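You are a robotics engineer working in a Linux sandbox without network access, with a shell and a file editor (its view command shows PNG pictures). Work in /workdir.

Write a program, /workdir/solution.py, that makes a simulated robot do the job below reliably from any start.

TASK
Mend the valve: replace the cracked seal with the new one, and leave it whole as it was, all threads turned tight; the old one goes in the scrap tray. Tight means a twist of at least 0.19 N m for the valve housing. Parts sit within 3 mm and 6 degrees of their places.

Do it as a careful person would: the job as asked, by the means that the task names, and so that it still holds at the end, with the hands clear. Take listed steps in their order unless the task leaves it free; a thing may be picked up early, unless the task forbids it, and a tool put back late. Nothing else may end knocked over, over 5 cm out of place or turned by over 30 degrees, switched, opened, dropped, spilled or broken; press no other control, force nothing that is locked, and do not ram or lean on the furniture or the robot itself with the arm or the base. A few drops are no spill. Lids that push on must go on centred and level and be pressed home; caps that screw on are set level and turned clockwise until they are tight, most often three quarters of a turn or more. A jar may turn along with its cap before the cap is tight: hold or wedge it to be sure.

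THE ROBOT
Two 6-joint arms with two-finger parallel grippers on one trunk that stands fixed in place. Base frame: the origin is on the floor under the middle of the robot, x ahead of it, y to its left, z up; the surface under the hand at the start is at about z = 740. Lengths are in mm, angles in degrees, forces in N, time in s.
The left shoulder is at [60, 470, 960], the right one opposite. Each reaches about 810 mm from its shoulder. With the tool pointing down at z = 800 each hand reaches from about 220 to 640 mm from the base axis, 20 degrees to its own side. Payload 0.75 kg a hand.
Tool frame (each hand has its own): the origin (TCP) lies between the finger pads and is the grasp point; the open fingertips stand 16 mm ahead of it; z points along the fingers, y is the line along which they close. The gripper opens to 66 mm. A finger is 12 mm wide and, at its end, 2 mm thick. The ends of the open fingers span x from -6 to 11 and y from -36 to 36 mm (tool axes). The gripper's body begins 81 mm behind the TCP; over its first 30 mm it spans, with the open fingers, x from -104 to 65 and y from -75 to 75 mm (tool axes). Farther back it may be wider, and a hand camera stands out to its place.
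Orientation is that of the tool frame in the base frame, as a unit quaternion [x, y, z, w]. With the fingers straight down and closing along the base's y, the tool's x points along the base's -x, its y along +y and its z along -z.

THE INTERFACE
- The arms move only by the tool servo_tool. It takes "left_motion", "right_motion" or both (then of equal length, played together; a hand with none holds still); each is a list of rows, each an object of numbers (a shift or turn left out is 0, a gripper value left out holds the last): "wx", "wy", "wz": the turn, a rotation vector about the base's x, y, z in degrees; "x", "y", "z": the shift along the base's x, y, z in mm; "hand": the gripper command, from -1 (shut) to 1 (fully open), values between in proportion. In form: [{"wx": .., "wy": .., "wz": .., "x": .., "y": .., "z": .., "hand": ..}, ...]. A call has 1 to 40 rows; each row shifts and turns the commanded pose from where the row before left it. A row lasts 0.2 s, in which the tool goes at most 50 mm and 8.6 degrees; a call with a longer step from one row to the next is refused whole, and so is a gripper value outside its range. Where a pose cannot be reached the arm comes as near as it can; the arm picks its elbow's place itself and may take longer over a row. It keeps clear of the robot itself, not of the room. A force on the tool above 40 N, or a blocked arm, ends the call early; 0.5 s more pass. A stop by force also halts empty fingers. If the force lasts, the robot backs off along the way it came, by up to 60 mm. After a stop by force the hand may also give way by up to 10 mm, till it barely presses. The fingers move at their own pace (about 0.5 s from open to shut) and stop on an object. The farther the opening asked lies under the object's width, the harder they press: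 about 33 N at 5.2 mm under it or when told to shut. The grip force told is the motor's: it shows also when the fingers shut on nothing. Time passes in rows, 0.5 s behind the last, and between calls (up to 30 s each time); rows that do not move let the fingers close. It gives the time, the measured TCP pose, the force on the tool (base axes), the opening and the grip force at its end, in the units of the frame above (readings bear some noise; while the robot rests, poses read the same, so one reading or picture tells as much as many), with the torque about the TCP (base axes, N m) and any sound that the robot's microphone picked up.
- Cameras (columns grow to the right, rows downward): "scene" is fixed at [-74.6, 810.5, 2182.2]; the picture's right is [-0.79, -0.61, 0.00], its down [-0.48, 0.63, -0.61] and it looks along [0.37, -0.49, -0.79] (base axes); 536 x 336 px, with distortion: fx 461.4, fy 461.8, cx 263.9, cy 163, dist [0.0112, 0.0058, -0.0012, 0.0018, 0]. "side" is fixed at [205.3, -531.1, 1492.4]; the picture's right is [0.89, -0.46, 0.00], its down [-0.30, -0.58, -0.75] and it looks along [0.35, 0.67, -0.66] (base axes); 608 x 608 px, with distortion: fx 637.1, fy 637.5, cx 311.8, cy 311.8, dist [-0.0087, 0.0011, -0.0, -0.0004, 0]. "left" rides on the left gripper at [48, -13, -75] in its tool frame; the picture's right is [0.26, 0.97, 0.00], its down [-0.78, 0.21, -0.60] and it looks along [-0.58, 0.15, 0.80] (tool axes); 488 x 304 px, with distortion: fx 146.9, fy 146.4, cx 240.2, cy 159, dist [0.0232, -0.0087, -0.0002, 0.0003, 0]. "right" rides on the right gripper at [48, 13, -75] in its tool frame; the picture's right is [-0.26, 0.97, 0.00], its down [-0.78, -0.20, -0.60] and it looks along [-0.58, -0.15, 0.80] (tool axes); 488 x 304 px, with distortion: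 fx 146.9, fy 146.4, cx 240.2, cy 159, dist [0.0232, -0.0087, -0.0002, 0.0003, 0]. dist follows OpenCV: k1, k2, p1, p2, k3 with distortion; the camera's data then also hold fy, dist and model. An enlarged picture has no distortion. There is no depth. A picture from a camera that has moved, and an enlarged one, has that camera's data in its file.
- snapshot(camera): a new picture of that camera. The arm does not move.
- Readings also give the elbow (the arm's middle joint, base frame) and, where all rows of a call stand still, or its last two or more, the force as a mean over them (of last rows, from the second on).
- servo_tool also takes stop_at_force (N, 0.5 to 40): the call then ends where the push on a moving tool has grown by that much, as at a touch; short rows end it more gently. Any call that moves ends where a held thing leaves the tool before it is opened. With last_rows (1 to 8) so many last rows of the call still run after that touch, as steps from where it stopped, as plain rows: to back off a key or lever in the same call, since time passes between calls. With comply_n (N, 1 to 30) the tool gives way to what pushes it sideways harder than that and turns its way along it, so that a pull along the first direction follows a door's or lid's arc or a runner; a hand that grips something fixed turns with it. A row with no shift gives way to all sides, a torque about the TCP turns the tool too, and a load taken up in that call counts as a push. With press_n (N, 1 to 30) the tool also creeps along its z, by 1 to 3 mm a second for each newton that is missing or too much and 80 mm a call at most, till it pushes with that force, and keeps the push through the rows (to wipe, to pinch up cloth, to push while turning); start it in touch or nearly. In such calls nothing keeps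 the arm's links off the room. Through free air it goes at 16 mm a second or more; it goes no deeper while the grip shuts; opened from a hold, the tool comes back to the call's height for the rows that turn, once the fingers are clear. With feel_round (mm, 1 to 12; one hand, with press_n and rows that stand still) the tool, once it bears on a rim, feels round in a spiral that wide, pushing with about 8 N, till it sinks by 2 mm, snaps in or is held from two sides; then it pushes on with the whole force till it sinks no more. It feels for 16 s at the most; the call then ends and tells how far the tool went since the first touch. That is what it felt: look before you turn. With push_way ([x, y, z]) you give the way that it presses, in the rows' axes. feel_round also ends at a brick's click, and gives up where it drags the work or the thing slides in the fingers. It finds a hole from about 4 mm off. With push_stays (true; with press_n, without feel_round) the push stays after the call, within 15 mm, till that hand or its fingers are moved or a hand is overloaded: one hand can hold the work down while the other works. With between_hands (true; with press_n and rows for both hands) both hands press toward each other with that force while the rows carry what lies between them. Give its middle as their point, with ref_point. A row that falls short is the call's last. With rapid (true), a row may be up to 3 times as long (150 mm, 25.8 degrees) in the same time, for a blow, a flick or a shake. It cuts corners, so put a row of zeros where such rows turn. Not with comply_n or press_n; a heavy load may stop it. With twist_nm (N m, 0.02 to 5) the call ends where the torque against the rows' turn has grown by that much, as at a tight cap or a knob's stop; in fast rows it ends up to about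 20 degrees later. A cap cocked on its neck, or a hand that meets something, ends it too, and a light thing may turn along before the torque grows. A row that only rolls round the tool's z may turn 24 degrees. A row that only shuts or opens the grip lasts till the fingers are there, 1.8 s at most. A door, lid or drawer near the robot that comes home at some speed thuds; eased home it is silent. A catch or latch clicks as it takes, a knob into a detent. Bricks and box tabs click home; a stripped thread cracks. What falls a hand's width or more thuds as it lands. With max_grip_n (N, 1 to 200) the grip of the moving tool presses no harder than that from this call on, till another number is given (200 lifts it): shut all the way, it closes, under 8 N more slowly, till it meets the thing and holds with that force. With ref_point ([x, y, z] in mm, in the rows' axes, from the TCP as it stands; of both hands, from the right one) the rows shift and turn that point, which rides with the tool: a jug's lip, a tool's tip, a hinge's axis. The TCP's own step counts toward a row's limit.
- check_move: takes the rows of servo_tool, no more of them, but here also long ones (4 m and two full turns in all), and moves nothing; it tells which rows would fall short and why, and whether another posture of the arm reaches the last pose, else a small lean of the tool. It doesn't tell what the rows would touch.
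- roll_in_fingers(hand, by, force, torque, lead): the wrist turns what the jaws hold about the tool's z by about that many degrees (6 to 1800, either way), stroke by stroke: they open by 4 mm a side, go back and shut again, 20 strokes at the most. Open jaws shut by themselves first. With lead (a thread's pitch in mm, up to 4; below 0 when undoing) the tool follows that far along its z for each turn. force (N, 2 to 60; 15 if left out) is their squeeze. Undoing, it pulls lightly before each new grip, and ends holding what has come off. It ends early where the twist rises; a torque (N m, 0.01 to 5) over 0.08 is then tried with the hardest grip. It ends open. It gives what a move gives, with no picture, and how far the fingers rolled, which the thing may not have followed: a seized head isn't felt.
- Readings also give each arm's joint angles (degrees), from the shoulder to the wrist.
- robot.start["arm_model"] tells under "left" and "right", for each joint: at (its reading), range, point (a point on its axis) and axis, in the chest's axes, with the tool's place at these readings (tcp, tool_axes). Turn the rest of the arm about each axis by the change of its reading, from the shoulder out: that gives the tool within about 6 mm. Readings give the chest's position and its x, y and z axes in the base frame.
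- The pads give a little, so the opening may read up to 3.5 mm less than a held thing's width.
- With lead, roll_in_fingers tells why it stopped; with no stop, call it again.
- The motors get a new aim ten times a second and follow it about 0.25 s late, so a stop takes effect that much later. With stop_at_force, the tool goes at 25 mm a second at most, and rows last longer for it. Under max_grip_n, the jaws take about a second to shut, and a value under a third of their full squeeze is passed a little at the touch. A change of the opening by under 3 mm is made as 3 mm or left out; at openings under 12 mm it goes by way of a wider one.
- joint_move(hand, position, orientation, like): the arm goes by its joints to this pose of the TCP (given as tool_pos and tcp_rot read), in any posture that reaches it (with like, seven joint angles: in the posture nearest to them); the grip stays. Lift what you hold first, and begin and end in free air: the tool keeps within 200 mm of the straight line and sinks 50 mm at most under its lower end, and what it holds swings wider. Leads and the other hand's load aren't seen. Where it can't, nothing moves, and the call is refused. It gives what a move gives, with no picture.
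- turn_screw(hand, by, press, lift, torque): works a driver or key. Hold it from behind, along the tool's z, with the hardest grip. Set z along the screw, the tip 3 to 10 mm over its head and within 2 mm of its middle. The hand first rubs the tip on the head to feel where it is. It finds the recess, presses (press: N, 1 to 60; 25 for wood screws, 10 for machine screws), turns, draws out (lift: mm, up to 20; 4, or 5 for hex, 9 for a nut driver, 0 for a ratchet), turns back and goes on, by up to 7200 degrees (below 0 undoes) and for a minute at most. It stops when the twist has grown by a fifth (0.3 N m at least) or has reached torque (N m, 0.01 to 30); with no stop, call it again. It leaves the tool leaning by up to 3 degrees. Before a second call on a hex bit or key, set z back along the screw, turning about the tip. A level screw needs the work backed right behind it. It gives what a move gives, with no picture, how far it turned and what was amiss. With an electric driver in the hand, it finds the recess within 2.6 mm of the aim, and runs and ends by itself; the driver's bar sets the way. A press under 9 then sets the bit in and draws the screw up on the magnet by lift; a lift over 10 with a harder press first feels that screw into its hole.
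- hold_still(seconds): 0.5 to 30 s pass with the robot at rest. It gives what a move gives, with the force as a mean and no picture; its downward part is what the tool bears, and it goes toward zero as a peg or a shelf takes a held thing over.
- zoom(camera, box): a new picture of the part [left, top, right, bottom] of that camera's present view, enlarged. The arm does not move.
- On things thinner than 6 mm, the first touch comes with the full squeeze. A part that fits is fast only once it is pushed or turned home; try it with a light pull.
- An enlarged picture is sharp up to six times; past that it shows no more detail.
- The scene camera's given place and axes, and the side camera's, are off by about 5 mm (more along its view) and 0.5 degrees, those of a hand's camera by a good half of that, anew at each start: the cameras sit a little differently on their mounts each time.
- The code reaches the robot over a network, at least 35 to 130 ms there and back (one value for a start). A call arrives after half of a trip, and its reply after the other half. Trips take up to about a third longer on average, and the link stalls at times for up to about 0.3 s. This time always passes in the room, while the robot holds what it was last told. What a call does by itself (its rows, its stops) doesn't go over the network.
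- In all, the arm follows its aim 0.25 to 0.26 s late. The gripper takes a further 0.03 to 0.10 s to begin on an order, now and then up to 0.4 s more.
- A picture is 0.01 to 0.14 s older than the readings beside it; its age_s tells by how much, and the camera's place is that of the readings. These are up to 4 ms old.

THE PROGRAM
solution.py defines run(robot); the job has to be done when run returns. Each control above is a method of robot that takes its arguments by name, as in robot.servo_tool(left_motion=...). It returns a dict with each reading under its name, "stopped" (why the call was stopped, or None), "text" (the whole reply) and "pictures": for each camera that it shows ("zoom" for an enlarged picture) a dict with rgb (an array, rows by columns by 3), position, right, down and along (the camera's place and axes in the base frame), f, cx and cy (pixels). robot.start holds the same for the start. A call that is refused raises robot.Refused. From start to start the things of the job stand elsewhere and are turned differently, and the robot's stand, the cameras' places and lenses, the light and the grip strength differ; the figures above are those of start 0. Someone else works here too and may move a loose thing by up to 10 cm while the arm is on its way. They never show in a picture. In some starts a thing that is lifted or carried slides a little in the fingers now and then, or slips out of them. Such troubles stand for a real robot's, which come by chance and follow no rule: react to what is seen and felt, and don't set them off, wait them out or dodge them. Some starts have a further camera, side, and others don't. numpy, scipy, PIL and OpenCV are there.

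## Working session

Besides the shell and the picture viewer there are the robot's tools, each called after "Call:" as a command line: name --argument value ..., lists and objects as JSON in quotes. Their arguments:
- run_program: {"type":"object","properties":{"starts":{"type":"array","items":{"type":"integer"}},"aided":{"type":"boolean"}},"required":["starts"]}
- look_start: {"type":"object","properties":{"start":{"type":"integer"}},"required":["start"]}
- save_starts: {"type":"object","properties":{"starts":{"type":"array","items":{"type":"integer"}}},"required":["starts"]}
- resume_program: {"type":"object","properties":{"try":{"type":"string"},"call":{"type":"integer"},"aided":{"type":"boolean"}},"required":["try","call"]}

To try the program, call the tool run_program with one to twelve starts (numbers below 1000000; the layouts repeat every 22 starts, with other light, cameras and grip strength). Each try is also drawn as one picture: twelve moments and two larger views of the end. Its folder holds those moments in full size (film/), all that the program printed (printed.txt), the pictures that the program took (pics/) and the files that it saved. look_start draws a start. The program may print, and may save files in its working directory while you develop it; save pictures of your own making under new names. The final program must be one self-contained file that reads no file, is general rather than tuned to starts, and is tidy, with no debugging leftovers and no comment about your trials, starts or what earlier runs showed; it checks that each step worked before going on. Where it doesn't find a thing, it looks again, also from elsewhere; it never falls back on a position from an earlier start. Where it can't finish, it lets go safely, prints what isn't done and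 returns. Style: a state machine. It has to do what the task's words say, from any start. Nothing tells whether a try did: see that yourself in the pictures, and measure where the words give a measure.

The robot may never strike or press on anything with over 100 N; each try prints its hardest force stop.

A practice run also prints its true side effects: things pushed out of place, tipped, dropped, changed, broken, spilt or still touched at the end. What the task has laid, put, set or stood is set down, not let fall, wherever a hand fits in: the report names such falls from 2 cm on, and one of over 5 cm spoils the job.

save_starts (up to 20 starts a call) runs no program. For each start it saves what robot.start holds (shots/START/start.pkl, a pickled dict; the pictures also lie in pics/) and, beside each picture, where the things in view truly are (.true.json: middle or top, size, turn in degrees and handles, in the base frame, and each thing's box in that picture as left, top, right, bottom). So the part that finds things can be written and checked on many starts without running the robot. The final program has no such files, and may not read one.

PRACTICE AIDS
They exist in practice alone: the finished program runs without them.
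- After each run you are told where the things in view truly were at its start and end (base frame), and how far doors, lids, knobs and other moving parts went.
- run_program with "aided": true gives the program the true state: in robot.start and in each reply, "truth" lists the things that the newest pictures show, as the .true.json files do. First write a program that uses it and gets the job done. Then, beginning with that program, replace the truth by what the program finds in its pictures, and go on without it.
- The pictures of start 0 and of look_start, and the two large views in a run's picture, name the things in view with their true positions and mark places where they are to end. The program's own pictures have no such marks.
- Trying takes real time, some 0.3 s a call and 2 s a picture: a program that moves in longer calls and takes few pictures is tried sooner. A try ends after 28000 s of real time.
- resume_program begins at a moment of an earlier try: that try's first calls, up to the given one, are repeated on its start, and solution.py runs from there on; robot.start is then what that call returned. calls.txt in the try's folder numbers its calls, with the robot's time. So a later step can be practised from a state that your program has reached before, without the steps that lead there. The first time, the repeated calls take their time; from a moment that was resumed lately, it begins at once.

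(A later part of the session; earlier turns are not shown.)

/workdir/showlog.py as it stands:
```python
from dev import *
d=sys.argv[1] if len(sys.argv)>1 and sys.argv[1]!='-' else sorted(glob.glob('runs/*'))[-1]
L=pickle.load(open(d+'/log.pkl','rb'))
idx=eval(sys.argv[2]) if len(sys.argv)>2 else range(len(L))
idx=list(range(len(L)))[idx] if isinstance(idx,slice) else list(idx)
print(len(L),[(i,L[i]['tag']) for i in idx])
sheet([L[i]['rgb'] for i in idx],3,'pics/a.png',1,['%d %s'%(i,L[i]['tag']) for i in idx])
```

Call:
resume_program --try "038_start1" --call 378 --aided true

```text
start 1: the program ran to its end; ended at 666 s after 49 calls; force stops 0; side effects: fv worn is still touched; fv piston is still touched; picture: runs/039_start1/film.png
truly, at the start (base frame, mm): valve piston middle [520.0, 310.0, 822.0], turned -90.0 degrees; new seal middle [532.0, 38.0, 762.0], turned -80.0 degrees; valve housing middle [520.0, 310.0, 804.0], turned -90.0 degrees; housing lid middle [520.0, 310.0, 845.0], turned -90.0 degrees; overflow funnel middle [520.0, 310.0, 884.0], turned -90.0 degrees; cracked seal middle [520.0, 310.0, 789.0], turned -90.0 degrees; scrap top [520.0, -180.0, 744.0], turned -90.0 degrees; seal stand middle [532.0, 38.0, 753.0], turned -80.0 degrees; scrap tray middle [520.0, -180.0, 752.0], turned -90.0 degrees
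truly, at the end (base frame, mm): valve piston middle [397.0, 15.0, 926.0], turned -138.0 degrees; new seal middle [532.0, 38.0, 762.0], turned -80.0 degrees; backing collar middle [320.0, 348.0, 748.0], turned -92.0 degrees; valve float middle [573.0, 460.0, 752.0], turned -92.0 degrees; valve housing middle [422.0, 571.0, 778.0], turned -27.0 degrees; housing lid middle [471.0, 459.0, 749.0], turned -90.0 degrees; overflow funnel middle [372.0, 439.0, 759.0], turned -90.0 degrees; cracked seal middle [398.0, 14.0, 894.0], turned -138.0 degrees; scrap top [520.0, -180.0, 744.0], turned -90.0 degrees; seal stand middle [532.0, 38.0, 753.0], turned -80.0 degrees; scrap tray middle [520.0, -180.0, 752.0], turned -90.0 degrees; leaflet middle [760.0, 78.0, 873.0], turned -92.0 degrees
[ 37.77 -12.91 120.99   2.9   51.9   -4.09]
swing [ 55.41  23.53 137.09   0.45 -60.58  -0.2 ] [ 56.22  25.47 136.4    2.99 -61.24  -1.26]
True
0.30952380952380953 [0. 0. 0. 0. 0. 0.]
0.4669260700389105 [0. 0. 0. 0. 0. 0.]
0.4728682170542636 [0. 0. 0. 0. 0. 0.]
 t 647.7 [401.4  22.1 886.2] tilt [ 65.6 -45.7] yaw 55.2 lead [-0.  -0.1  0.1  0.2 -0.1 -0.1] F [-1.4, 0.0, 0.1] M [0.19, -0.16, -0.05] w 47.0 19.4  
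3.0 [-0.2 -0.1  0.1] cracked seal[  0  -1 -50]/1 piston[  0  -1 -18]/1 [ 5.  6. -6.] [-1.  1. -0.] 
6.0 [-0.3 -0.3  0.1] cracked seal[  0  -1 -50]/1 piston[  0  -1 -18]/1 [ 6.  8. -9.] [-0.  1. -0.] 
9.0 [-0.6 -0.5  0.1] cracked seal[  0  -1 -50]/1 piston[  0  -1 -18]/1 [  8.  10. -11.] [-1.  1.  0.] 
12.0 [-1.  -1.   0.1] cracked seal[  0  -2 -50]/1 piston[  0  -2 -17]/1 [  9.  12. -12.] [-1. -0.  0.] 
15.0 [-1.2 -1.4  0.3] cracked seal[  0  -2 -50]/1 piston[  0  -2 -17]/1 [  7.  12. -14.] [-1. -1.  2.] 
18.0 [-1.7 -1.9  0.5] cracked seal[  0  -3 -50]/1 piston[ -1  -2 -17]/1 [  9.  13. -15.] [ 0. -2.  2.] 
21.0 [-2.  -2.3  0.7] cracked seal[ -1  -3 -49]/1 piston[ -1  -3 -17]/1 [  3.   5. -15.] [ 0. -1.  3.] 
24.0 [-2.  -2.2  1.1] cracked seal[ -1  -3 -49]/1 piston[ -1  -3 -16]/1 [  7.  11. -17.] [ 0. -2.  4.] 
27.0 [-2.1 -2.4  1.5] cracked seal[ -1  -3 -48]/1 piston[ -1  -3 -16]/1 [  9.  12. -21.] [ 0. -4.  4.] 
30.0 [-2.3 -2.8  2.1] cracked seal[ -1  -4 -48]/2 piston[ -1  -3 -15]/1 [  8.  13. -22.] [ 1. -4.  4.] 
33.0 [-2.5 -3.2  2.5] cracked seal[ -1  -4 -47]/2 piston[ -1  -3 -15]/1 [  9.  14. -24.] [ 1. -4.  6.] 
36.0 [-2.5 -3.4  3. ] cracked seal[ -1  -4 -47]/2 piston[ -1  -4 -14]/1 [ 10.  15. -26.] [ 2. -5.  5.] 
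39.0 [-2.8 -3.7  3.3] cracked seal[ -1  -4 -47]/2 piston[ -2  -4 -14]/1 [  9.  12. -26.] [ 3. -5.  6.] 
42.0 [-2.8 -3.9  3.8] cracked seal[ -1  -5 -46]/2 piston[ -2  -4 -14]/1 [  9.  14. -27.] [ 2. -5.  5.]
```

```bash
cd /workdir && python showlog.py -
```

```text
5 [(0, 'right'), (1, 'right'), (2, 'right'), (3, 'right'), (4, 'right')]
```

View /workdir/pics/a.png

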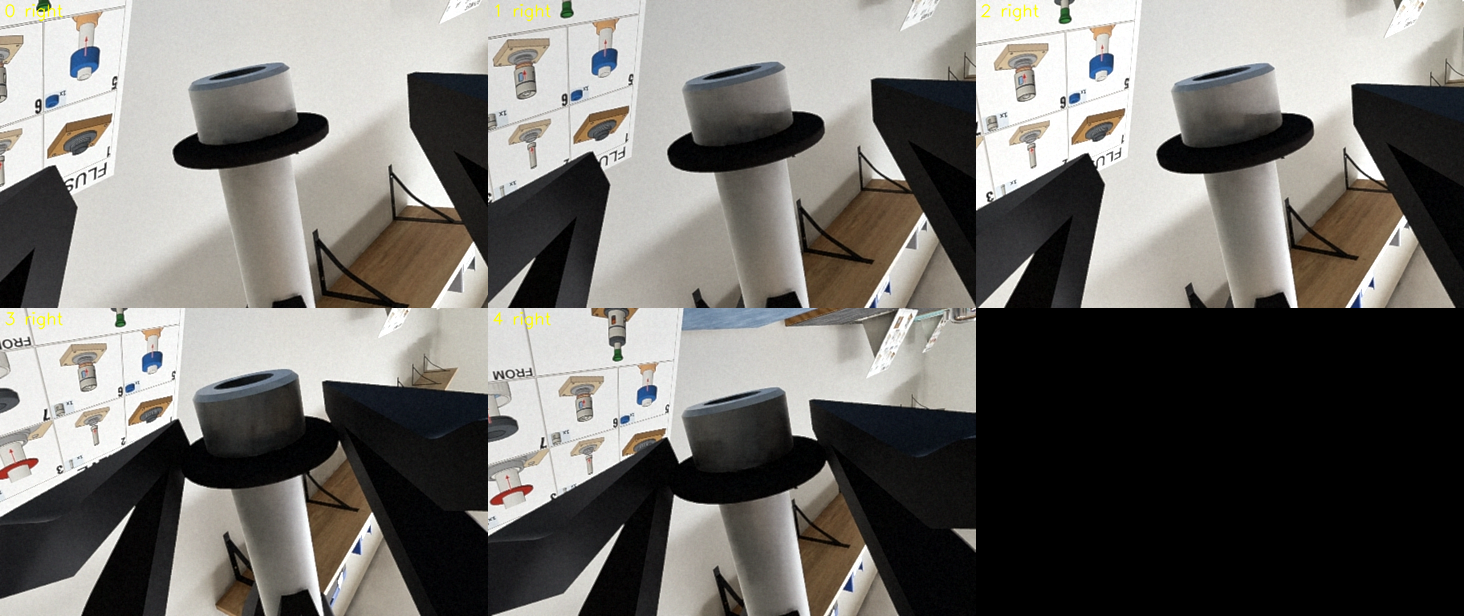

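```bash
cd /workdir && ls && cat mk.sh && cat p1_geometry.py p2_vision.py
```

```text
an1.py
an10.py
an11.py
an12.py
an2.py
an3.py
an4.py
an5.py
an6.py
an7.py
an8.py
an9.py
ba.py
dev.py
exp.py
items3.pkl
items4.pkl
kin.py
mk.sh
p1_geometry.py
p2_vision.py
p3_things.py
p4_arm.py
pics
runs
shots
show_starts.py
showlog.py
solution.py
start0
vis.py
xlib.py
cat p[0-9]_*.py xlib.py ${1:-exp.py} > solution.py
import cv2
import numpy as np
from scipy.linalg import block_diag
from scipy.spatial import ConvexHull
from scipy.spatial.transform import Rotation


# ---------------------------------------------------------------- geometry

UP = np.array([0.0, 0.0, 1.0])


def turn(vector):
    return Rotation.from_rotvec(np.asarray(vector, float), degrees=True).as_matrix()


def turn_of(matrix):
    return Rotation.from_matrix(matrix).as_rotvec(degrees=True)


def pose(place=(0, 0, 0), axes=None):
    T = np.eye(4)
    T[:3, 3] = place
    if axes is not None:
        T[:3, :3] = axes
    return T


def inv(T):
    return pose(-T[:3, :3].T @ T[:3, 3], T[:3, :3].T)


def apply(T, points):
    return np.asarray(points, float) @ T[:3, :3].T + T[:3, 3]


def unit(v):
    v = np.asarray(v, float)
    return v / np.maximum(np.linalg.norm(v, axis=-1, keepdims=True), 1e-12)


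def gap(A, B):
    """The shift and turn (outer axes) that take pose B to pose A."""
    return np.r_[A[:3, 3] - B[:3, 3], turn_of(A[:3, :3] @ B[:3, :3].T)]


def nudged(T, x):
    """The pose shifted by x[:3] and turned by x[3:] about its own origin."""
    return pose(T[:3, 3] + x[:3], turn(x[3:]) @ T[:3, :3])


def raised(T, dz):
    return pose(T[:3, 3] + dz * UP, T[:3, :3])


def tilt(T):
    return np.degrees(np.arccos(np.clip(T[2, 2], -1, 1)))


def upright(T):
    """The turn vector that stands the pose's z axis straight up."""
    return unit(np.cross(T[:3, 2], UP)) * tilt(T)


def bearing(v):
    return np.degrees(np.arctan2(v[1], v[0]))


def heading(angle):
    return np.array([np.cos(np.radians(angle)), np.sin(np.radians(angle)), 0.0])


def hand_axes(yaw, lean=0.0):
    """Fingers down, camera looking along the bearing yaw, fingertips leaning that way by lean."""
    return turn([0, 0, yaw]) @ turn([0, -lean, 0]) @ np.diag([-1.0, 1.0, -1.0])


def yaw_of(T):
    return bearing(T[:3, 1]) - 90 + 360 * (bearing(T[:3, 1]) < -90)


# ---------------------------------------------------------------- shapes

COLOURS = dict(table=(105, 130, 152), wood=(200, 155, 88), grey=(118, 120, 124), white=(215, 212, 206),
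               green=(45, 150, 58), blue=(35, 100, 190), orange=(225, 110, 30), red=(210, 55, 35),
               black=(35, 35, 36), yellow=(225, 175, 30))


def log_colour(name, light=1.0):
    return np.log(light * np.array(COLOURS[name]) + 10)


def rounded(corners):
    """An outline of (radius, height[, rounding]) corners as a polygon."""
    at = np.array([c[:2] for c in corners], float)
    points = []
    for i, corner in enumerate(corners):
        size = corner[2] if len(corner) > 2 else 0
        before, after = unit(at[i - 1] - at[i]), unit(at[(i + 1) % len(at)] - at[i])
        for t in (0, 1 / 3, 2 / 3, 1) if size > 0 else (0,):
            bow = ((1 - t) ** 2 * before + t ** 2 * after) / ((1 - t) ** 2 + t ** 2 + 2 ** 0.5 * t * (1 - t))
            points.append(at[i] + max(size, 0) * bow)
    return np.array(points)


class Turned:
    """A solid turned about its z axis; its outline runs anticlockwise in the (radius, height) plane."""

    def __init__(self, colour, corners, light=1.0):
        self.colour = log_colour(colour, light)
        self.a = rounded(corners)
        self.ab = np.roll(self.a, -1, 0) - self.a
        self.n = unit(self.ab)[:, ::-1] * [1, -1]
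        self.n_before = np.roll(self.n, 1, 0)
        bend = self.n_before[:, 0] * self.n[:, 1] - self.n_before[:, 1] * self.n[:, 0]
        self.ridges = np.flatnonzero((bend > 1e-6) & (self.a[:, 0] > 0.1))
        self.middle = (self.a[:, 1].min() + self.a[:, 1].max()) / 2 * UP
        self.size = np.hypot(self.a[:, 0], self.a[:, 1] - self.middle[2]).max()

    def contour(self, eye, step):
        """Points, tangents and outward directions of the silhouette seen from eye."""
        found = []
        for i in self.ridges:
            r, z = self.a[i]
            angle = np.linspace(0, 2 * np.pi, int(max(16, 2 * np.pi * r / step)), endpoint=False)
            out = np.stack([np.cos(angle), np.sin(angle), 0 * angle], 1)
            p = r * out + z * UP
            n1, n2 = (n[0] * out + n[1] * UP for n in (self.n_before[i], self.n[i]))
            k = ((eye - p) * n1).sum(1) * ((eye - p) * n2).sum(1) < 0
            found.append((p[k], np.cross(UP, out[k]), (n1 + n2)[k]))
        rho, phi = max(np.hypot(*eye[:2]), 1e-6), np.arctan2(eye[1], eye[0])
        for a, ab, n in zip(self.a, self.ab, self.n):
            length = np.linalg.norm(ab)
            if n[0] < 0.1 or length < 3:
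                continue
            cos = (a[0] - n[1] * (eye[2] - a[1]) / n[0]) / rho
            if abs(cos) > 0.97:
                continue
            count = int(length * np.sqrt(1 - cos ** 2) * rho / np.linalg.norm(eye - a[1] * UP) / step) + 1
            u = (np.arange(count)[:, None] + 0.5) / count
            for angle in (phi + np.arccos(cos), phi - np.arccos(cos)):
                plane = np.array([[np.cos(angle), np.sin(angle), 0], UP])
                found.append(((a + u * ab) @ plane, 0 * u + ab @ plane / length, 0 * u + n @ plane))
        return map(np.vstack, zip(*found))

    def hit(self, eye, rays):
        """How far each unit ray goes till it meets the solid."""
        far = np.full(len(rays), np.inf)
        near = (self.middle - eye) @ (self.middle - eye) - (rays @ (self.middle - eye)) ** 2 < self.size ** 2
        d = rays[near]
        nr, nz = self.n.T
        k, dz = (self.n * self.a).sum(1) - nz * eye[2], d[:, 2:] * nz
        A = nr ** 2 * (d[:, :2] ** 2).sum(1)[:, None] - dz ** 2
        B = nr ** 2 * (d[:, :2] @ eye[:2])[:, None] + k * dz
        C = nr ** 2 * (eye[:2] @ eye[:2]) - k ** 2
        with np.errstate(all="ignore"):
            root = np.sqrt(np.where(np.abs(nr) < 1e-6, 0, B * B - A * C))
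            for t in ((-B - root) / A, (-B + root) / A):
                r = np.hypot(eye[0] + t * d[:, :1], eye[1] + t * d[:, 1:2]) - self.a[:, 0]
                z = eye[2] + t * d[:, 2:] - self.a[:, 1]
                u = (r * self.ab[:, 0] + z * self.ab[:, 1]) / (self.ab ** 2).sum(1)
                on = (t > 0) & (u >= 0) & (u <= 1) & (np.abs(r * nr + z * nz) < 0.01)
                far[near] = np.minimum(far[near], np.where(on, t, np.inf).min(1, initial=np.inf))
        return far


class Block:
    """The convex solid round some points."""

    def __init__(self, colour, points):
        self.colour = log_colour(colour)
        self.points = np.asarray(points, float)
        hull = ConvexHull(self.points)
        self.middle = self.points.mean(0)
        self.planes = np.unique(hull.equations.round(6), axis=0)
        face, side = np.nonzero(hull.neighbors > np.arange(len(hull.neighbors))[:, None])
        self.ends = self.points[np.stack([hull.simplices[face, (side + i) % 3] for i in (1, 2)])]
        self.faces = hull.equations[np.stack([face, hull.neighbors[face, side]])]

    def contour(self, eye, step):
        facing = self.faces @ np.r_[eye, 1]
        found = [np.zeros((3, 0, 3))]
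        for i in np.flatnonzero(facing[0] * facing[1] < 0):
            a, b = self.ends[:, i]
            count = int(np.linalg.norm(np.cross(b - a, unit(eye - a))) / step)
            u = (np.arange(count)[:, None] + 0.5) / max(count, 1)
            found.append((a + u * (b - a), 0 * u + unit(b - a), 0 * u + self.faces[:, i, :3].sum(0)))
        return map(np.vstack, zip(*found))

    def hit(self, eye, rays):
        rate = rays @ self.planes[:, :3].T
        with np.errstate(all="ignore"):
            t = -(self.planes @ np.r_[eye, 1]) / rate
        first, last = np.where(rate < 0, t, 0).max(1), np.where(rate > 0, t, np.inf).min(1)
        return np.where((first < last) & (first > 0), first, np.inf)


def slab(colour, half_x, half_y, corner, corners):
    """A box with rounded upright edges; corners give its side as (inset, height[, rounding])."""
    side = rounded([(-9, corners[0][1])] + [(-c[0],) + tuple(c[1:]) for c in corners] + [(-9, corners[-1][1])])
    return Block(colour, [[sx * (half_x - corner + (corner + r) * np.cos(a)),
                           sy * (half_y - corner + (corner + r) * np.sin(a)), z]
                          for r, z in side[1:-1] for sx in (1, -1) for sy in (1, -1)
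                          for a in np.radians([0, 30, 60, 90])])


# ---------------------------------------------------------------- fitting shapes to pictures

class View:
    """A picture with its lens, the camera's pose as read, and a mask of what the fingers hide."""

    def __init__(self, picture):
        self.rgb = picture["rgb"]
        self.f = np.array([picture["f"], picture.get("fy", picture["f"])], float)
        self.c = np.array([picture["cx"], picture["cy"]], float)
        self.dist = np.array(picture.get("dist", np.zeros(5)), float)
        axes = np.stack([picture["right"], picture["down"], picture["along"]], 1)
        self.read = pose(picture["position"], Rotation.from_matrix(axes).as_matrix())
        self.camera = self.read
        self.soft = cv2.GaussianBlur(self.rgb.astype(np.float32), (0, 0), 0.6)
        self.hidden = np.zeros(self.rgb.shape[:2], np.uint8)

    def project(self, points):
        """Pixels of points given in the camera's frame."""
        xy = points[..., :2] / np.maximum(points[..., 2:], 1e-3)
        x, y, r2 = xy[..., :1], xy[..., 1:], np.minimum((xy ** 2).sum(-1, keepdims=True), 4)
        k1, k2, p1, p2 = self.dist[:4]
        skew = np.concatenate([2 * p1 * x * y + p2 * (r2 + 2 * x * x), p1 * (r2 + 2 * y * y) + 2 * p2 * x * y], -1)
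        return (xy * (1 + k1 * r2 + k2 * r2 * r2) + skew) * self.f + self.c

    def rays(self, uv):
        d = np.concatenate([(uv - self.c) / self.f, np.ones(uv.shape[:-1] + (1,))], -1)
        for _ in range(4 if self.dist.any() else 0):
            d[..., :2] += (uv - self.project(d)) / self.f
        return unit(d)

    def free(self, uv):
        h, w = self.hidden.shape
        u, v = np.moveaxis(np.round(np.clip(uv, -9, 9999)).astype(int), -1, 0)
        inside = (u >= 2) & (u < w - 2) & (v >= 2) & (v < h - 2)
        return inside & (self.hidden[np.clip(v, 0, h - 1), np.clip(u, 0, w - 1)] == 0)

    def sample(self, uv):
        uv = uv.astype(np.float32)
        return cv2.remap(self.soft, uv[..., 0], uv[..., 1], cv2.INTER_LINEAR, borderMode=cv2.BORDER_REPLICATE)

    def hide(self, scene, margin):
        """Masks convex solids (shape, pose in the camera's frame), widened by margin radians."""
        mask = np.zeros_like(self.hidden)
        for shape, T in scene:
            uv = np.clip(self.project(apply(T, shape.points)), -2e4, 2e4)
            cv2.fillConvexPoly(mask, cv2.convexHull(np.round(uv).astype(np.int32)), 1)
        size = 2 * int(margin * self.f[0] + 0.5) + 1
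        self.hidden |= cv2.dilate(mask, cv2.getStructuringElement(cv2.MORPH_ELLIPSE, (size, size)))


def cast(scene, rays):
    """Which of the scene's (shape, pose) each ray meets first (-1: none), and how far off."""
    far = np.stack([np.full(len(rays), 1e9)] + [s.hit(inv(T)[:3, 3], rays @ T[:3, :3]) for s, T in scene])
    return far.argmin(0) - 1, far.min(0)


def outline(view, scene, count):
    """Visible edges of the scene's first count shapes: points, pixels, normals, colour steps, owners."""
    found = []
    for i, (shape, T) in enumerate(scene[:count]):
        eye = inv(T)[:3, 3]
        p, along, out = shape.contour(eye, 4 * np.linalg.norm(eye - shape.middle) / view.f[0])
        p, along, out = apply(T, p), along @ T[:3, :3].T, out @ T[:3, :3].T
        away = unit(np.cross(along, p))
        away *= np.sign((away * out).sum(1))[:, None]
        uv = view.project(p)
        n = unit(view.project(p + 0.05 * along) - uv)[:, ::-1] * [1, -1]
        n *= np.sign((n * (view.project(p + 0.05 * away) - uv)).sum(1))[:, None]
        k = (p[:, 2] > 10) & view.free(uv - 2 * n) & view.free(uv + 2 * n)
        found.append((p[k], uv[k], n[k], np.full(k.sum(), i)))
    p, uv, n, owner = map(np.concatenate, zip(*found))
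    probes = uv[:, None] + np.array([-2.2, -0.7, 1.0, 2.5])[:, None] * n[:, None]
    who, far = (a.reshape(-1, 4) for a in cast(scene, view.rays(probes.reshape(-1, 2))))
    colour = np.array([shape.colour for shape, _ in scene] + [log_colour("table")])[who]
    changes = np.diff(colour, axis=1).any(-1)
    behind = far - np.linalg.norm(p, axis=1)[:, None]
    k = (who[:, 1] == owner) & (np.abs(behind[:, 1]) < 10) & (behind[:, 2] > -6) & (changes == [0, 1, 0]).all(1)
    return p[k], uv[k], n[k], (colour[:, 2] - colour[:, 1])[k], owner[k]


def unshaded(step):
    return step - 0.6 * step.mean(-1, keepdims=True)


def find_edges(view, uv, n, step, reach):
    """How far along each normal the edge with the expected colour step lies, and whether there is one."""
    t = np.arange(-reach - 3, reach + 3.01, 0.5)
    at = uv[:, None] + t[:, None] * n[:, None]
    line = view.sample(at)
    logs, want, t = np.log(line + 10), unshaded(step), t[6:-6]
    seen = unshaded(logs[:, 9:-3] - logs[:, 3:-9])
    size = np.linalg.norm(want, axis=1, keepdims=True)
    along = (seen * want[:, None]).sum(-1) / size
    across = np.sqrt(np.maximum((seen ** 2).sum(-1) - along ** 2, 0))
    score = view.free(at[:, 6:-6]) * (along - 0.4 * across) / size
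    best, rows = (score * (1 - 0.35 * (t / reach) ** 2)).argmax(1), np.arange(len(uv))
    there = (score[rows, best] > 0.2) & (best > 0) & (best < len(t) - 1)
    window = line[rows[:, None], best[:, None] + np.arange(1, 12)]
    slope = (np.diff(window, axis=1) * (window[:, 8] - window[:, 2])[:, None]).sum(-1)
    slope = np.maximum(slope - 0.35 * np.maximum(slope.max(1, keepdims=True), 0), 0)
    return t[best] + slope @ np.arange(-2.25, 2.3, 0.5) / (slope.sum(1) + 1e-9), there


def pixel_rates(view, p, n, pivot):
    """How edges move along their normals as the body shifts and turns about pivot."""
    g = np.concatenate([n * view.f, -(n * view.f * p[:, :2] / p[:, 2:]).sum(1, keepdims=True)], 1) / p[:, 2:]
    return np.concatenate([g, np.radians(np.cross(p - pivot, g))], 1)


class Fit:
    """The pose in the camera's frame at which a body's edges lie on those of the picture.

    body is a list of (shape, pose in the body), others one of (shape, pose in the camera's frame);
    spread gives how far the guess may be off, along and about the body's own axes.
    """

    def __init__(self, view, body, guess, spread, others=(), reaches=(10, 6, 4, 3)):
        axes = np.kron(np.eye(2), guess[:3, :3])
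        prior = axes @ np.diag(1 / np.asarray(spread, float) ** 2) @ axes.T
        self.T, self.info, self.share, self.count = guess, prior, 0.0, 0
        for reach in reaches:
            scene = [(shape, self.T @ place) for shape, place in body] + list(others)
            p, uv, n, step, owner = outline(view, scene, len(body))
            if len(p) < 8:
                self.share, self.count = 0.0, 0
                break
            t, there = find_edges(view, uv, n, step, reach)
            J, x, dx = pixel_rates(view, p, n, self.T[:3, 3]), gap(self.T, guess), np.zeros(6)
            for limit in np.geomspace(1.2 * reach, max(reach / 3, 1.0), 6):
                w = there * np.maximum(1 - ((t - J @ dx) / limit) ** 2, 0) ** 2 / (limit / 2) ** 2
                self.info = (J.T * w) @ J + prior
                dx = np.linalg.solve(self.info, (J.T * w) @ t - prior @ x)
            self.T = nudged(self.T, dx)
            self.good, self.owner = there & (np.abs(t - J @ dx) < 1.2), owner
            self.share, self.count = self.good.mean(), self.good.sum()
            self.marks = uv + n * (J @ dx)[:, None]
```

```bash
cd /workdir && cat p3_things.py p4_arm.py
```

```text
# ---------------------------------------------------------------- the things of the job

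TABLE = 740.0
HERE = np.eye(4)


def both_fingers(points):
    return [Block("black", np.array(points, float) * [1, side, 1]) for side in (1, -1)]


# The hand's frame is the tool's, moved to the middle between the fingertips.
TIPS = pose([3.6, 0, 16])
FINGER_ENDS = both_fingers([(x, y, 0) for x in (-5, 5) for y in (0.1, 1.7)]
                           + [(15.1, 6, -54), (15.7, 25.2, -54), (-24.3, 5.4, -54), (-24, 22, -54)])
KNUCKLES = both_fingers([(x, y, z) for x, z in ((15, -54), (19, -60), (21, -72), (16, -84), (-32, -84), (-30, -66))
                         for y in (6, 27)])


def fingers(shapes, width):
    return [(shape, pose([0, side * width / 2, 0])) for shape, side in zip(shapes, (1, -1))]


def placed(body, T):
    return [(shape, T @ place) for shape, place in body]


def solid(colour, outline):
    return [(Turned(colour, outline), HERE)]


def lining(colour, radius, height):
    """The shaded wall of a bore."""
    return [(Turned(colour, [(radius - 0.03, 0), (radius, 0), (radius, height + 0.01), (radius - 0.03, height + 0.01)],
                    0.5), HERE)]


def hollow(colour, radius, height):
    """A dark round opening."""
    return [(Turned(colour, [(0, height), (radius, height), (radius, height + 0.02), (0, height + 0.02)], 0.4), HERE)]


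class Part:
    """A round part with its origin in the middle of its underside; seat is its height in the valve."""

    def __init__(self, name, colour, seat, body):
        self.name, self.colour, self.seat, self.body = name, colour, seat, body


BASE = ([(slab("wood", 62, 62, 3, [(0, 0, 1.1), (0, 19.8, 1.4)]), HERE)]
        + solid("grey", [(0, 19.8), (42.1, 19.8), (42.1, 25.8, 0.8), (25.7, 25.8), (25.7, 35), (20.5, 35),
                         (20.5, 47, 0.8), (16.5, 47), (16.5, 29), (0, 29)]))
STAND = solid("wood", [(0, 0), (32, 0), (32, 7.5, 0.8), (17, 7.5), (17, 20, 1), (11, 20), (11, 27, 1.5), (0, 27)])
TRAY = [(slab("yellow", 50, 65, 10, [(0, 0, 2), (0, 25, 1)]), HERE)]
SEAL_OUTLINE = [(12.55, 0), (25.05, 0, 1.05), (25.05, 4, 1.05), (12.55, 4)]

PISTON = Part("piston", "white", 29, solid("white", [(0, 0), (16.1, 0, 1), (16.1, 18), (12.13, 18), (12.13, 106, 1.2), (0, 106)])
              + hollow("white", 8.9, 106))
OLD_SEAL = Part("cracked seal", "black", 47, solid("black", SEAL_OUTLINE))
NEW_SEAL = Part("new seal", "red", 47, solid("red", SEAL_OUTLINE))
COLLAR = Part("collar", "orange", 51, solid("orange", [(12.8, 0), (22.1, 0, 0.6), (22.1, 3.4, 0.8), (17.1, 3.4), (17.1, 16, 1.2), (12.8, 16)])
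              + lining("orange", 12.8, 16))
FLOAT = Part("float", "blue", 67, solid("blue", [(12.8, 0), (24, 0, 2), (24, 24, 2), (12.8, 24)]) + lining("blue", 12.8, 24))
HOUSING = Part("housing", "white", 26, solid("white", [(26.5, 0), (29.46, 0, 0.5), (29.46, 76, 0.7), (26.5, 76)])
               + lining("white", 26.5, 76))
LID = Part("lid", "grey", 96, solid("grey", [(13, 0), (26, 0), (26, 6), (29.45, 6), (29.45, 18, 2.3), (13, 18)])
           + lining("grey", 13, 18))
FUNNEL = Part("funnel", "green", 125, solid("green", [(0, 0), (8.8, 0), (8.8, 10), (12.7, 10), (12.7, 24), (19, 34.5), (19, 38, 0.5), (0, 38)])
              + hollow("green", 16.6, 38))
# ---------------------------------------------------------------- the arms

JOINTS = [0, 1, 3, 4, 5, 6]
STILL = np.zeros(6)


def cross_matrix(v):
    return np.cross(np.eye(3), v)


def carried(offset):
    """Maps a shift and turn about one point to those about a point at this offset from it."""
    M = np.eye(6)
    M[:3, 3:] = -np.radians(cross_matrix(offset))
    return M


class Chain:
    """An arm's kinematics as its motors read them."""

    def __init__(self, start, side):
        model, chest = start["arm_model"][side], np.array(start["chest position"])
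        self.at, self.range = np.array(model["at"])[JOINTS], np.array(model["range"])[JOINTS]
        self.points, self.axes = np.array(model["point"])[JOINTS] + chest, unit(np.array(model["axis"])[JOINTS])
        self.tool = pose(model["tcp"] + chest, Rotation.from_matrix(np.transpose(model["tool_axes"])).as_matrix())

    def forward(self, q):
        """The tool's pose, and its shift and turn for a degree of each joint."""
        T, points, axes = np.eye(4), [], []
        for point, axis, R in zip(self.points, self.axes, turn(self.axes * (q - self.at)[:, None])):
            points.append(apply(T, point))
            axes.append(T[:3, :3] @ axis)
            T = T @ pose(point - R @ point, R)
        T = T @ self.tool
        return T, np.vstack([np.radians(np.cross(axes, T[:3, 3] - points)).T, np.transpose(axes)])


def solve(forward, goal, q):
    """The joint angles near q at which forward gives the goal, or None."""
    for _ in range(40):
        T, J = forward(q)
        miss = gap(goal, T)
        if np.abs(miss).max() < 0.005:
            return q
        step = np.linalg.solve(J.T @ J + 1e-4 * np.eye(6), J.T @ miss)
        q = q + step * min(1, 15 / np.abs(step).max())
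    return None


class Arm:
    """Moves one hand by its true pose.

    The true pose is the read one plus errors that a Kalman filter learns from pictures: joint offsets, sag,
    offsets of the hand and of the mount, and a rest that holds only near the last picture's posture.
    Each joint sticks within a band of its command, so commands lead by the band's edge.
    """

    ERRORS = np.r_[[2.5] * 6, [0.6] * 3, [3] * 3, [1] * 3, [8, 8, 3, 0.5, 0.5, 1], [0.8] * 3, [0.2] * 3]
    LAGS = np.r_[4, 4, 8, 0.7, 0.7, 0.4, [0.6] * 6, 0.04, 0.2, 0.08, 0.08, 0.08, 0.08, 0.05, 0.3, 0.2, 0.1, 0.1, 0.1]
    STICKING = np.array([0.06, 0.12, 0.12, 0.1, 0.12, 0.15])

    def __init__(self, robot, side):
        self.robot, self.side, self.chain = robot, side, Chain(robot.start, side)
        self.shoulder = self.chain.points[1]
        self.take_reading(robot.start)
        self.aim_q, self.aim = self.q, self.chain.forward(self.q)[0]
        self.lags = np.r_[np.zeros(12), 0.16, 1.05, 0.3, 0.2, 0.2, 0.3, np.zeros(6)]
        self.lag_doubt = np.diag(self.LAGS ** 2)
        self.eye_read = self.eye = inv(self.chain.tool @ TIPS) @ View(robot.start["pictures"][side]).read
        self.errors, self.doubt, self.seen_q = np.zeros(27), np.diag(self.ERRORS ** 2), self.q
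        self.picture_size = robot.start["pictures"][side]["rgb"].shape[1::-1]
        self.lens = View(robot.start["pictures"][side])

    def take_reading(self, reply):
        read = pose(reply[self.side + "_tool_pos"], Rotation.from_quat(reply[self.side + "_tcp_rot"]).as_matrix())
        q = np.array(reply[self.side + "_joint angles"])[JOINTS]
        T, J = self.chain.forward(q)
        weight = 1 / np.array([0.12] * 3 + [0.04] * 3) ** 2
        self.q = q + np.linalg.solve((J.T * weight) @ J + np.eye(6) / 0.04 ** 2, (J.T * weight) @ gap(read, T))
        self.width, self.reply = reply[self.side + "_gripper_width"], reply

    # The true pose.

    def nearness(self, q):
        return np.exp(-np.sum(((q - self.seen_q) / [20, 20, 25, 20, 25, 50]) ** 2))

    def model(self, q):
        """The hand's true pose, and its rates by the joints and by the errors."""
        e, near = self.errors, self.nearness(q)
        sag = np.zeros((6, 3))
        sag[[1, 2, 4], [0, 1, 2]] = self.chain.forward(q)[1][2, [1, 2, 4]] / 8
        tool, J = self.chain.forward(q + e[:6] + sag @ e[6:9])
        T = tool @ TIPS @ pose(e[9:12], turn(e[12:15]))
        J = carried(T[:3, 3] - tool[:3, 3]) @ J
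        mount = carried(T[:3, 3] - self.shoulder)
        T = nudged(T, mount @ e[15:21] + near * e[21:])
        return T, J, np.hstack([J, J @ sag, np.kron(np.eye(2), T[:3, :3]), mount, near * np.eye(6)])

    @property
    def hand(self):
        return self.model(self.q)[0]

    def learn(self, view, fit, place):
        """Takes in that the picture shows a thing, which stands at place, as fit tells."""
        near = self.nearness(view.q)
        fade = np.r_[np.ones(21), [0.95 * near] * 6]
        self.errors, self.seen_q = self.errors * fade, view.q
        self.doubt = self.doubt * np.outer(fade, fade) + np.diag((1 - fade ** 2) * self.ERRORS ** 2)
        seen = place @ inv(fit.T) @ inv(self.eye)
        G = np.kron(np.eye(2), (seen @ self.eye)[:3, :3].T) @ carried(place[:3, 3] - seen[:3, 3])
        noise = 6 * np.linalg.inv(G.T @ fit.info @ G) + np.diag([0.1] * 3 + [0.03] * 3) ** 2
        before = self.errors
        for _ in range(3):
            T, _, A = self.model(view.q)
            gain = self.doubt @ A.T @ np.linalg.inv(A @ self.doubt @ A.T + noise)
            self.errors = before + gain @ (gap(seen, T) + A @ (self.errors - before))
        self.doubt = self.doubt - gain @ A @ self.doubt
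        view.camera = self.model(view.q)[0] @ self.eye

    # Looking.

    def look(self, points=None):
        """A picture from the hand's camera, enlarged to hold these points if any are given."""
        if points is None:
            view = View(self.robot.snapshot(camera=self.side)["pictures"][self.side])
        else:
            uv = self.lens.project(apply(inv(self.hand @ self.eye), points))
            view = zoom(self.robot, self.side, uv, self.picture_size)
        view.q = solve(self.chain.forward, view.read @ inv(TIPS @ self.eye_read), self.q)
        view.q = self.q if view.q is None else view.q
        view.camera = self.model(view.q)[0] @ self.eye
        view.hide([(shape, inv(self.eye) @ T) for shapes in (FINGER_ENDS, KNUCKLES)
                   for shape, T in fingers(shapes, self.width)], 0.008)
        return view

    def find_fingers(self):
        """Finds where the camera sits on the hand from where it sees the open fingers."""
        view = self.look(apply(self.hand, [(x, y, z) for x in (-12, 12) for y in (-42, 42) for z in (6, -15)]))
        view.hidden[:] = 0
        view.hide([(shape, inv(self.eye) @ T) for shape, T in fingers(KNUCKLES, self.width)], 0.15)
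        fit = Fit(view, fingers(FINGER_ENDS, self.width), inv(self.eye), [3, 3, 3, 0.2, 0.2, 0.2], (), (24, 16, 10, 6, 4, 3))
        if fit.share > 0.7:
            self.eye = inv(fit.T)
        return fit.share > 0.7

    # Moving.

    def joints_for(self, goal, q=None):
        return solve(lambda q: self.model(q)[:2], goal, self.q if q is None else q)

    def lead_rates(self, q, way):
        """How the lead that each joint's command needs, going that way, depends on the lags."""
        T, J = self.chain.forward(q)
        offset = np.linalg.solve(J.T @ J + 1e-4 * np.eye(6), J.T) @ block_diag(np.eye(3), T[:3, :3])
        return np.hstack([offset, np.diag(J[2] / 8), np.diag(way), np.eye(6)])

    def command(self, q, way=STILL):
        return q + self.lead_rates(q, way) @ self.lags

    def send(self, aims, grip=None, **options):
        """Commands these joint angles, one row each; tells why the call stopped early, if it did."""
        rows = []
        for q in aims:
            T = self.chain.forward(q)[0]
            rows.append(dict(zip(("x", "y", "z", "wx", "wy", "wz"), map(float, gap(T, self.aim)))))
            self.aim, self.aim_q = T, q
            if grip is not None:
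                rows[-1]["hand"] = float(np.clip(grip / 33 - 1, -1, 1))
        self.take_reading(self.robot.servo_tool(**{self.side + "_motion": rows}, **options))
        stopped = self.reply["stopped"] or ("out of reach" if "out of reach" in self.reply["text"] else None)
        if stopped:
            self.aim_q = self.command(self.q)
            self.aim = self.chain.forward(self.aim_q)[0]
            self.lag_doubt[:6, :6] += np.diag(2 * self.LAGS[:6]) ** 2
        return stopped

    def follow(self, path, free=True, **options):
        """Leads the joints along the path and eases them; in free air, learns the lags from where they end."""
        start, last, way, aims = self.q, self.q, STILL, []
        for q in path:
            moves = np.abs(q - last) > 0.03
            way, last = np.where(moves, np.sign(q - last), way), np.where(moves, q, last)
            aims.append(self.command(q, way))
        stopped = self.send(aims + [aims[-1]] * 2 + [self.command(path[-1])], **options)
        drift = 0.02 + 0.004 * np.abs(path[-1] - start).max()
        self.lag_doubt[18:, 18:] += np.diag(drift * self.LAGS[18:] / 0.2) ** 2
        if free and not stopped:
            A = self.lead_rates(self.q, way)[way != 0]
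            noise = np.diag(self.STICKING[way != 0] ** 2)
            gain = self.lag_doubt @ A.T @ np.linalg.inv(A @ self.lag_doubt @ A.T + noise)
            self.lags = self.lags + gain @ ((aims[-1] - self.q)[way != 0] - A @ self.lags)
            self.lag_doubt = self.lag_doubt - gain @ A @ self.lag_doubt
        return stopped

    def line(self, goal, speed):
        """Joint angles, one for each row, along the straight way to the goal."""
        start = self.hand
        way = gap(goal, start)
        rows = max(np.linalg.norm(way[:3]) / (0.2 * speed), np.linalg.norm(way[3:]) / min(0.1 * speed, 5.0))
        count = int(np.clip(1.3 * rows + 2, 2, 37))
        u = np.arange(1, count + 1) / count
        path = [self.q]
        for share in u - 0.3 * np.sin(2 * np.pi * u) / (2 * np.pi):
            path.append(self.joints_for(nudged(start, share * way), path[-1]))
        return path[1:]

    def move(self, goal, speed=120, **options):
        return self.follow(self.line(goal, speed), **options)

    def settle(self, goal, within=0.4, tries=8):
        """Closes the last gap: by the whole arm, and the last millimetre by the wrist alone."""
        for i in range(tries):
            T, J, _ = self.model(self.q)
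            miss = gap(goal, T)
            if np.linalg.norm(miss[:2]) > 1.5 or abs(miss[2]) > 2 or np.abs(miss[3:]).max() > 0.8:
                self.move(goal, 20)
            elif np.linalg.norm(miss[:2]) > within:
                self.follow([self.q + np.r_[0, 0, 0, np.linalg.solve(J[[0, 1, 5], 3:], [*miss[:2], 0])]])
            else:
                return i
        return tries


def zoom(robot, camera, uv, size):
    """An enlarged picture of the box round these pixels."""
    size = np.array(size)
    low, high = uv.min(0), uv.max(0)
    half = np.clip((high - low).astype(float) / size, 1 / 6, 1).max() * size / 2
    middle = np.clip((low + high) / 2, half, size - half)
    box = np.round(np.r_[middle - half, middle + half]).astype(int)
    return View(robot.zoom(camera=camera, box=box.tolist())["pictures"]["zoom"])
```

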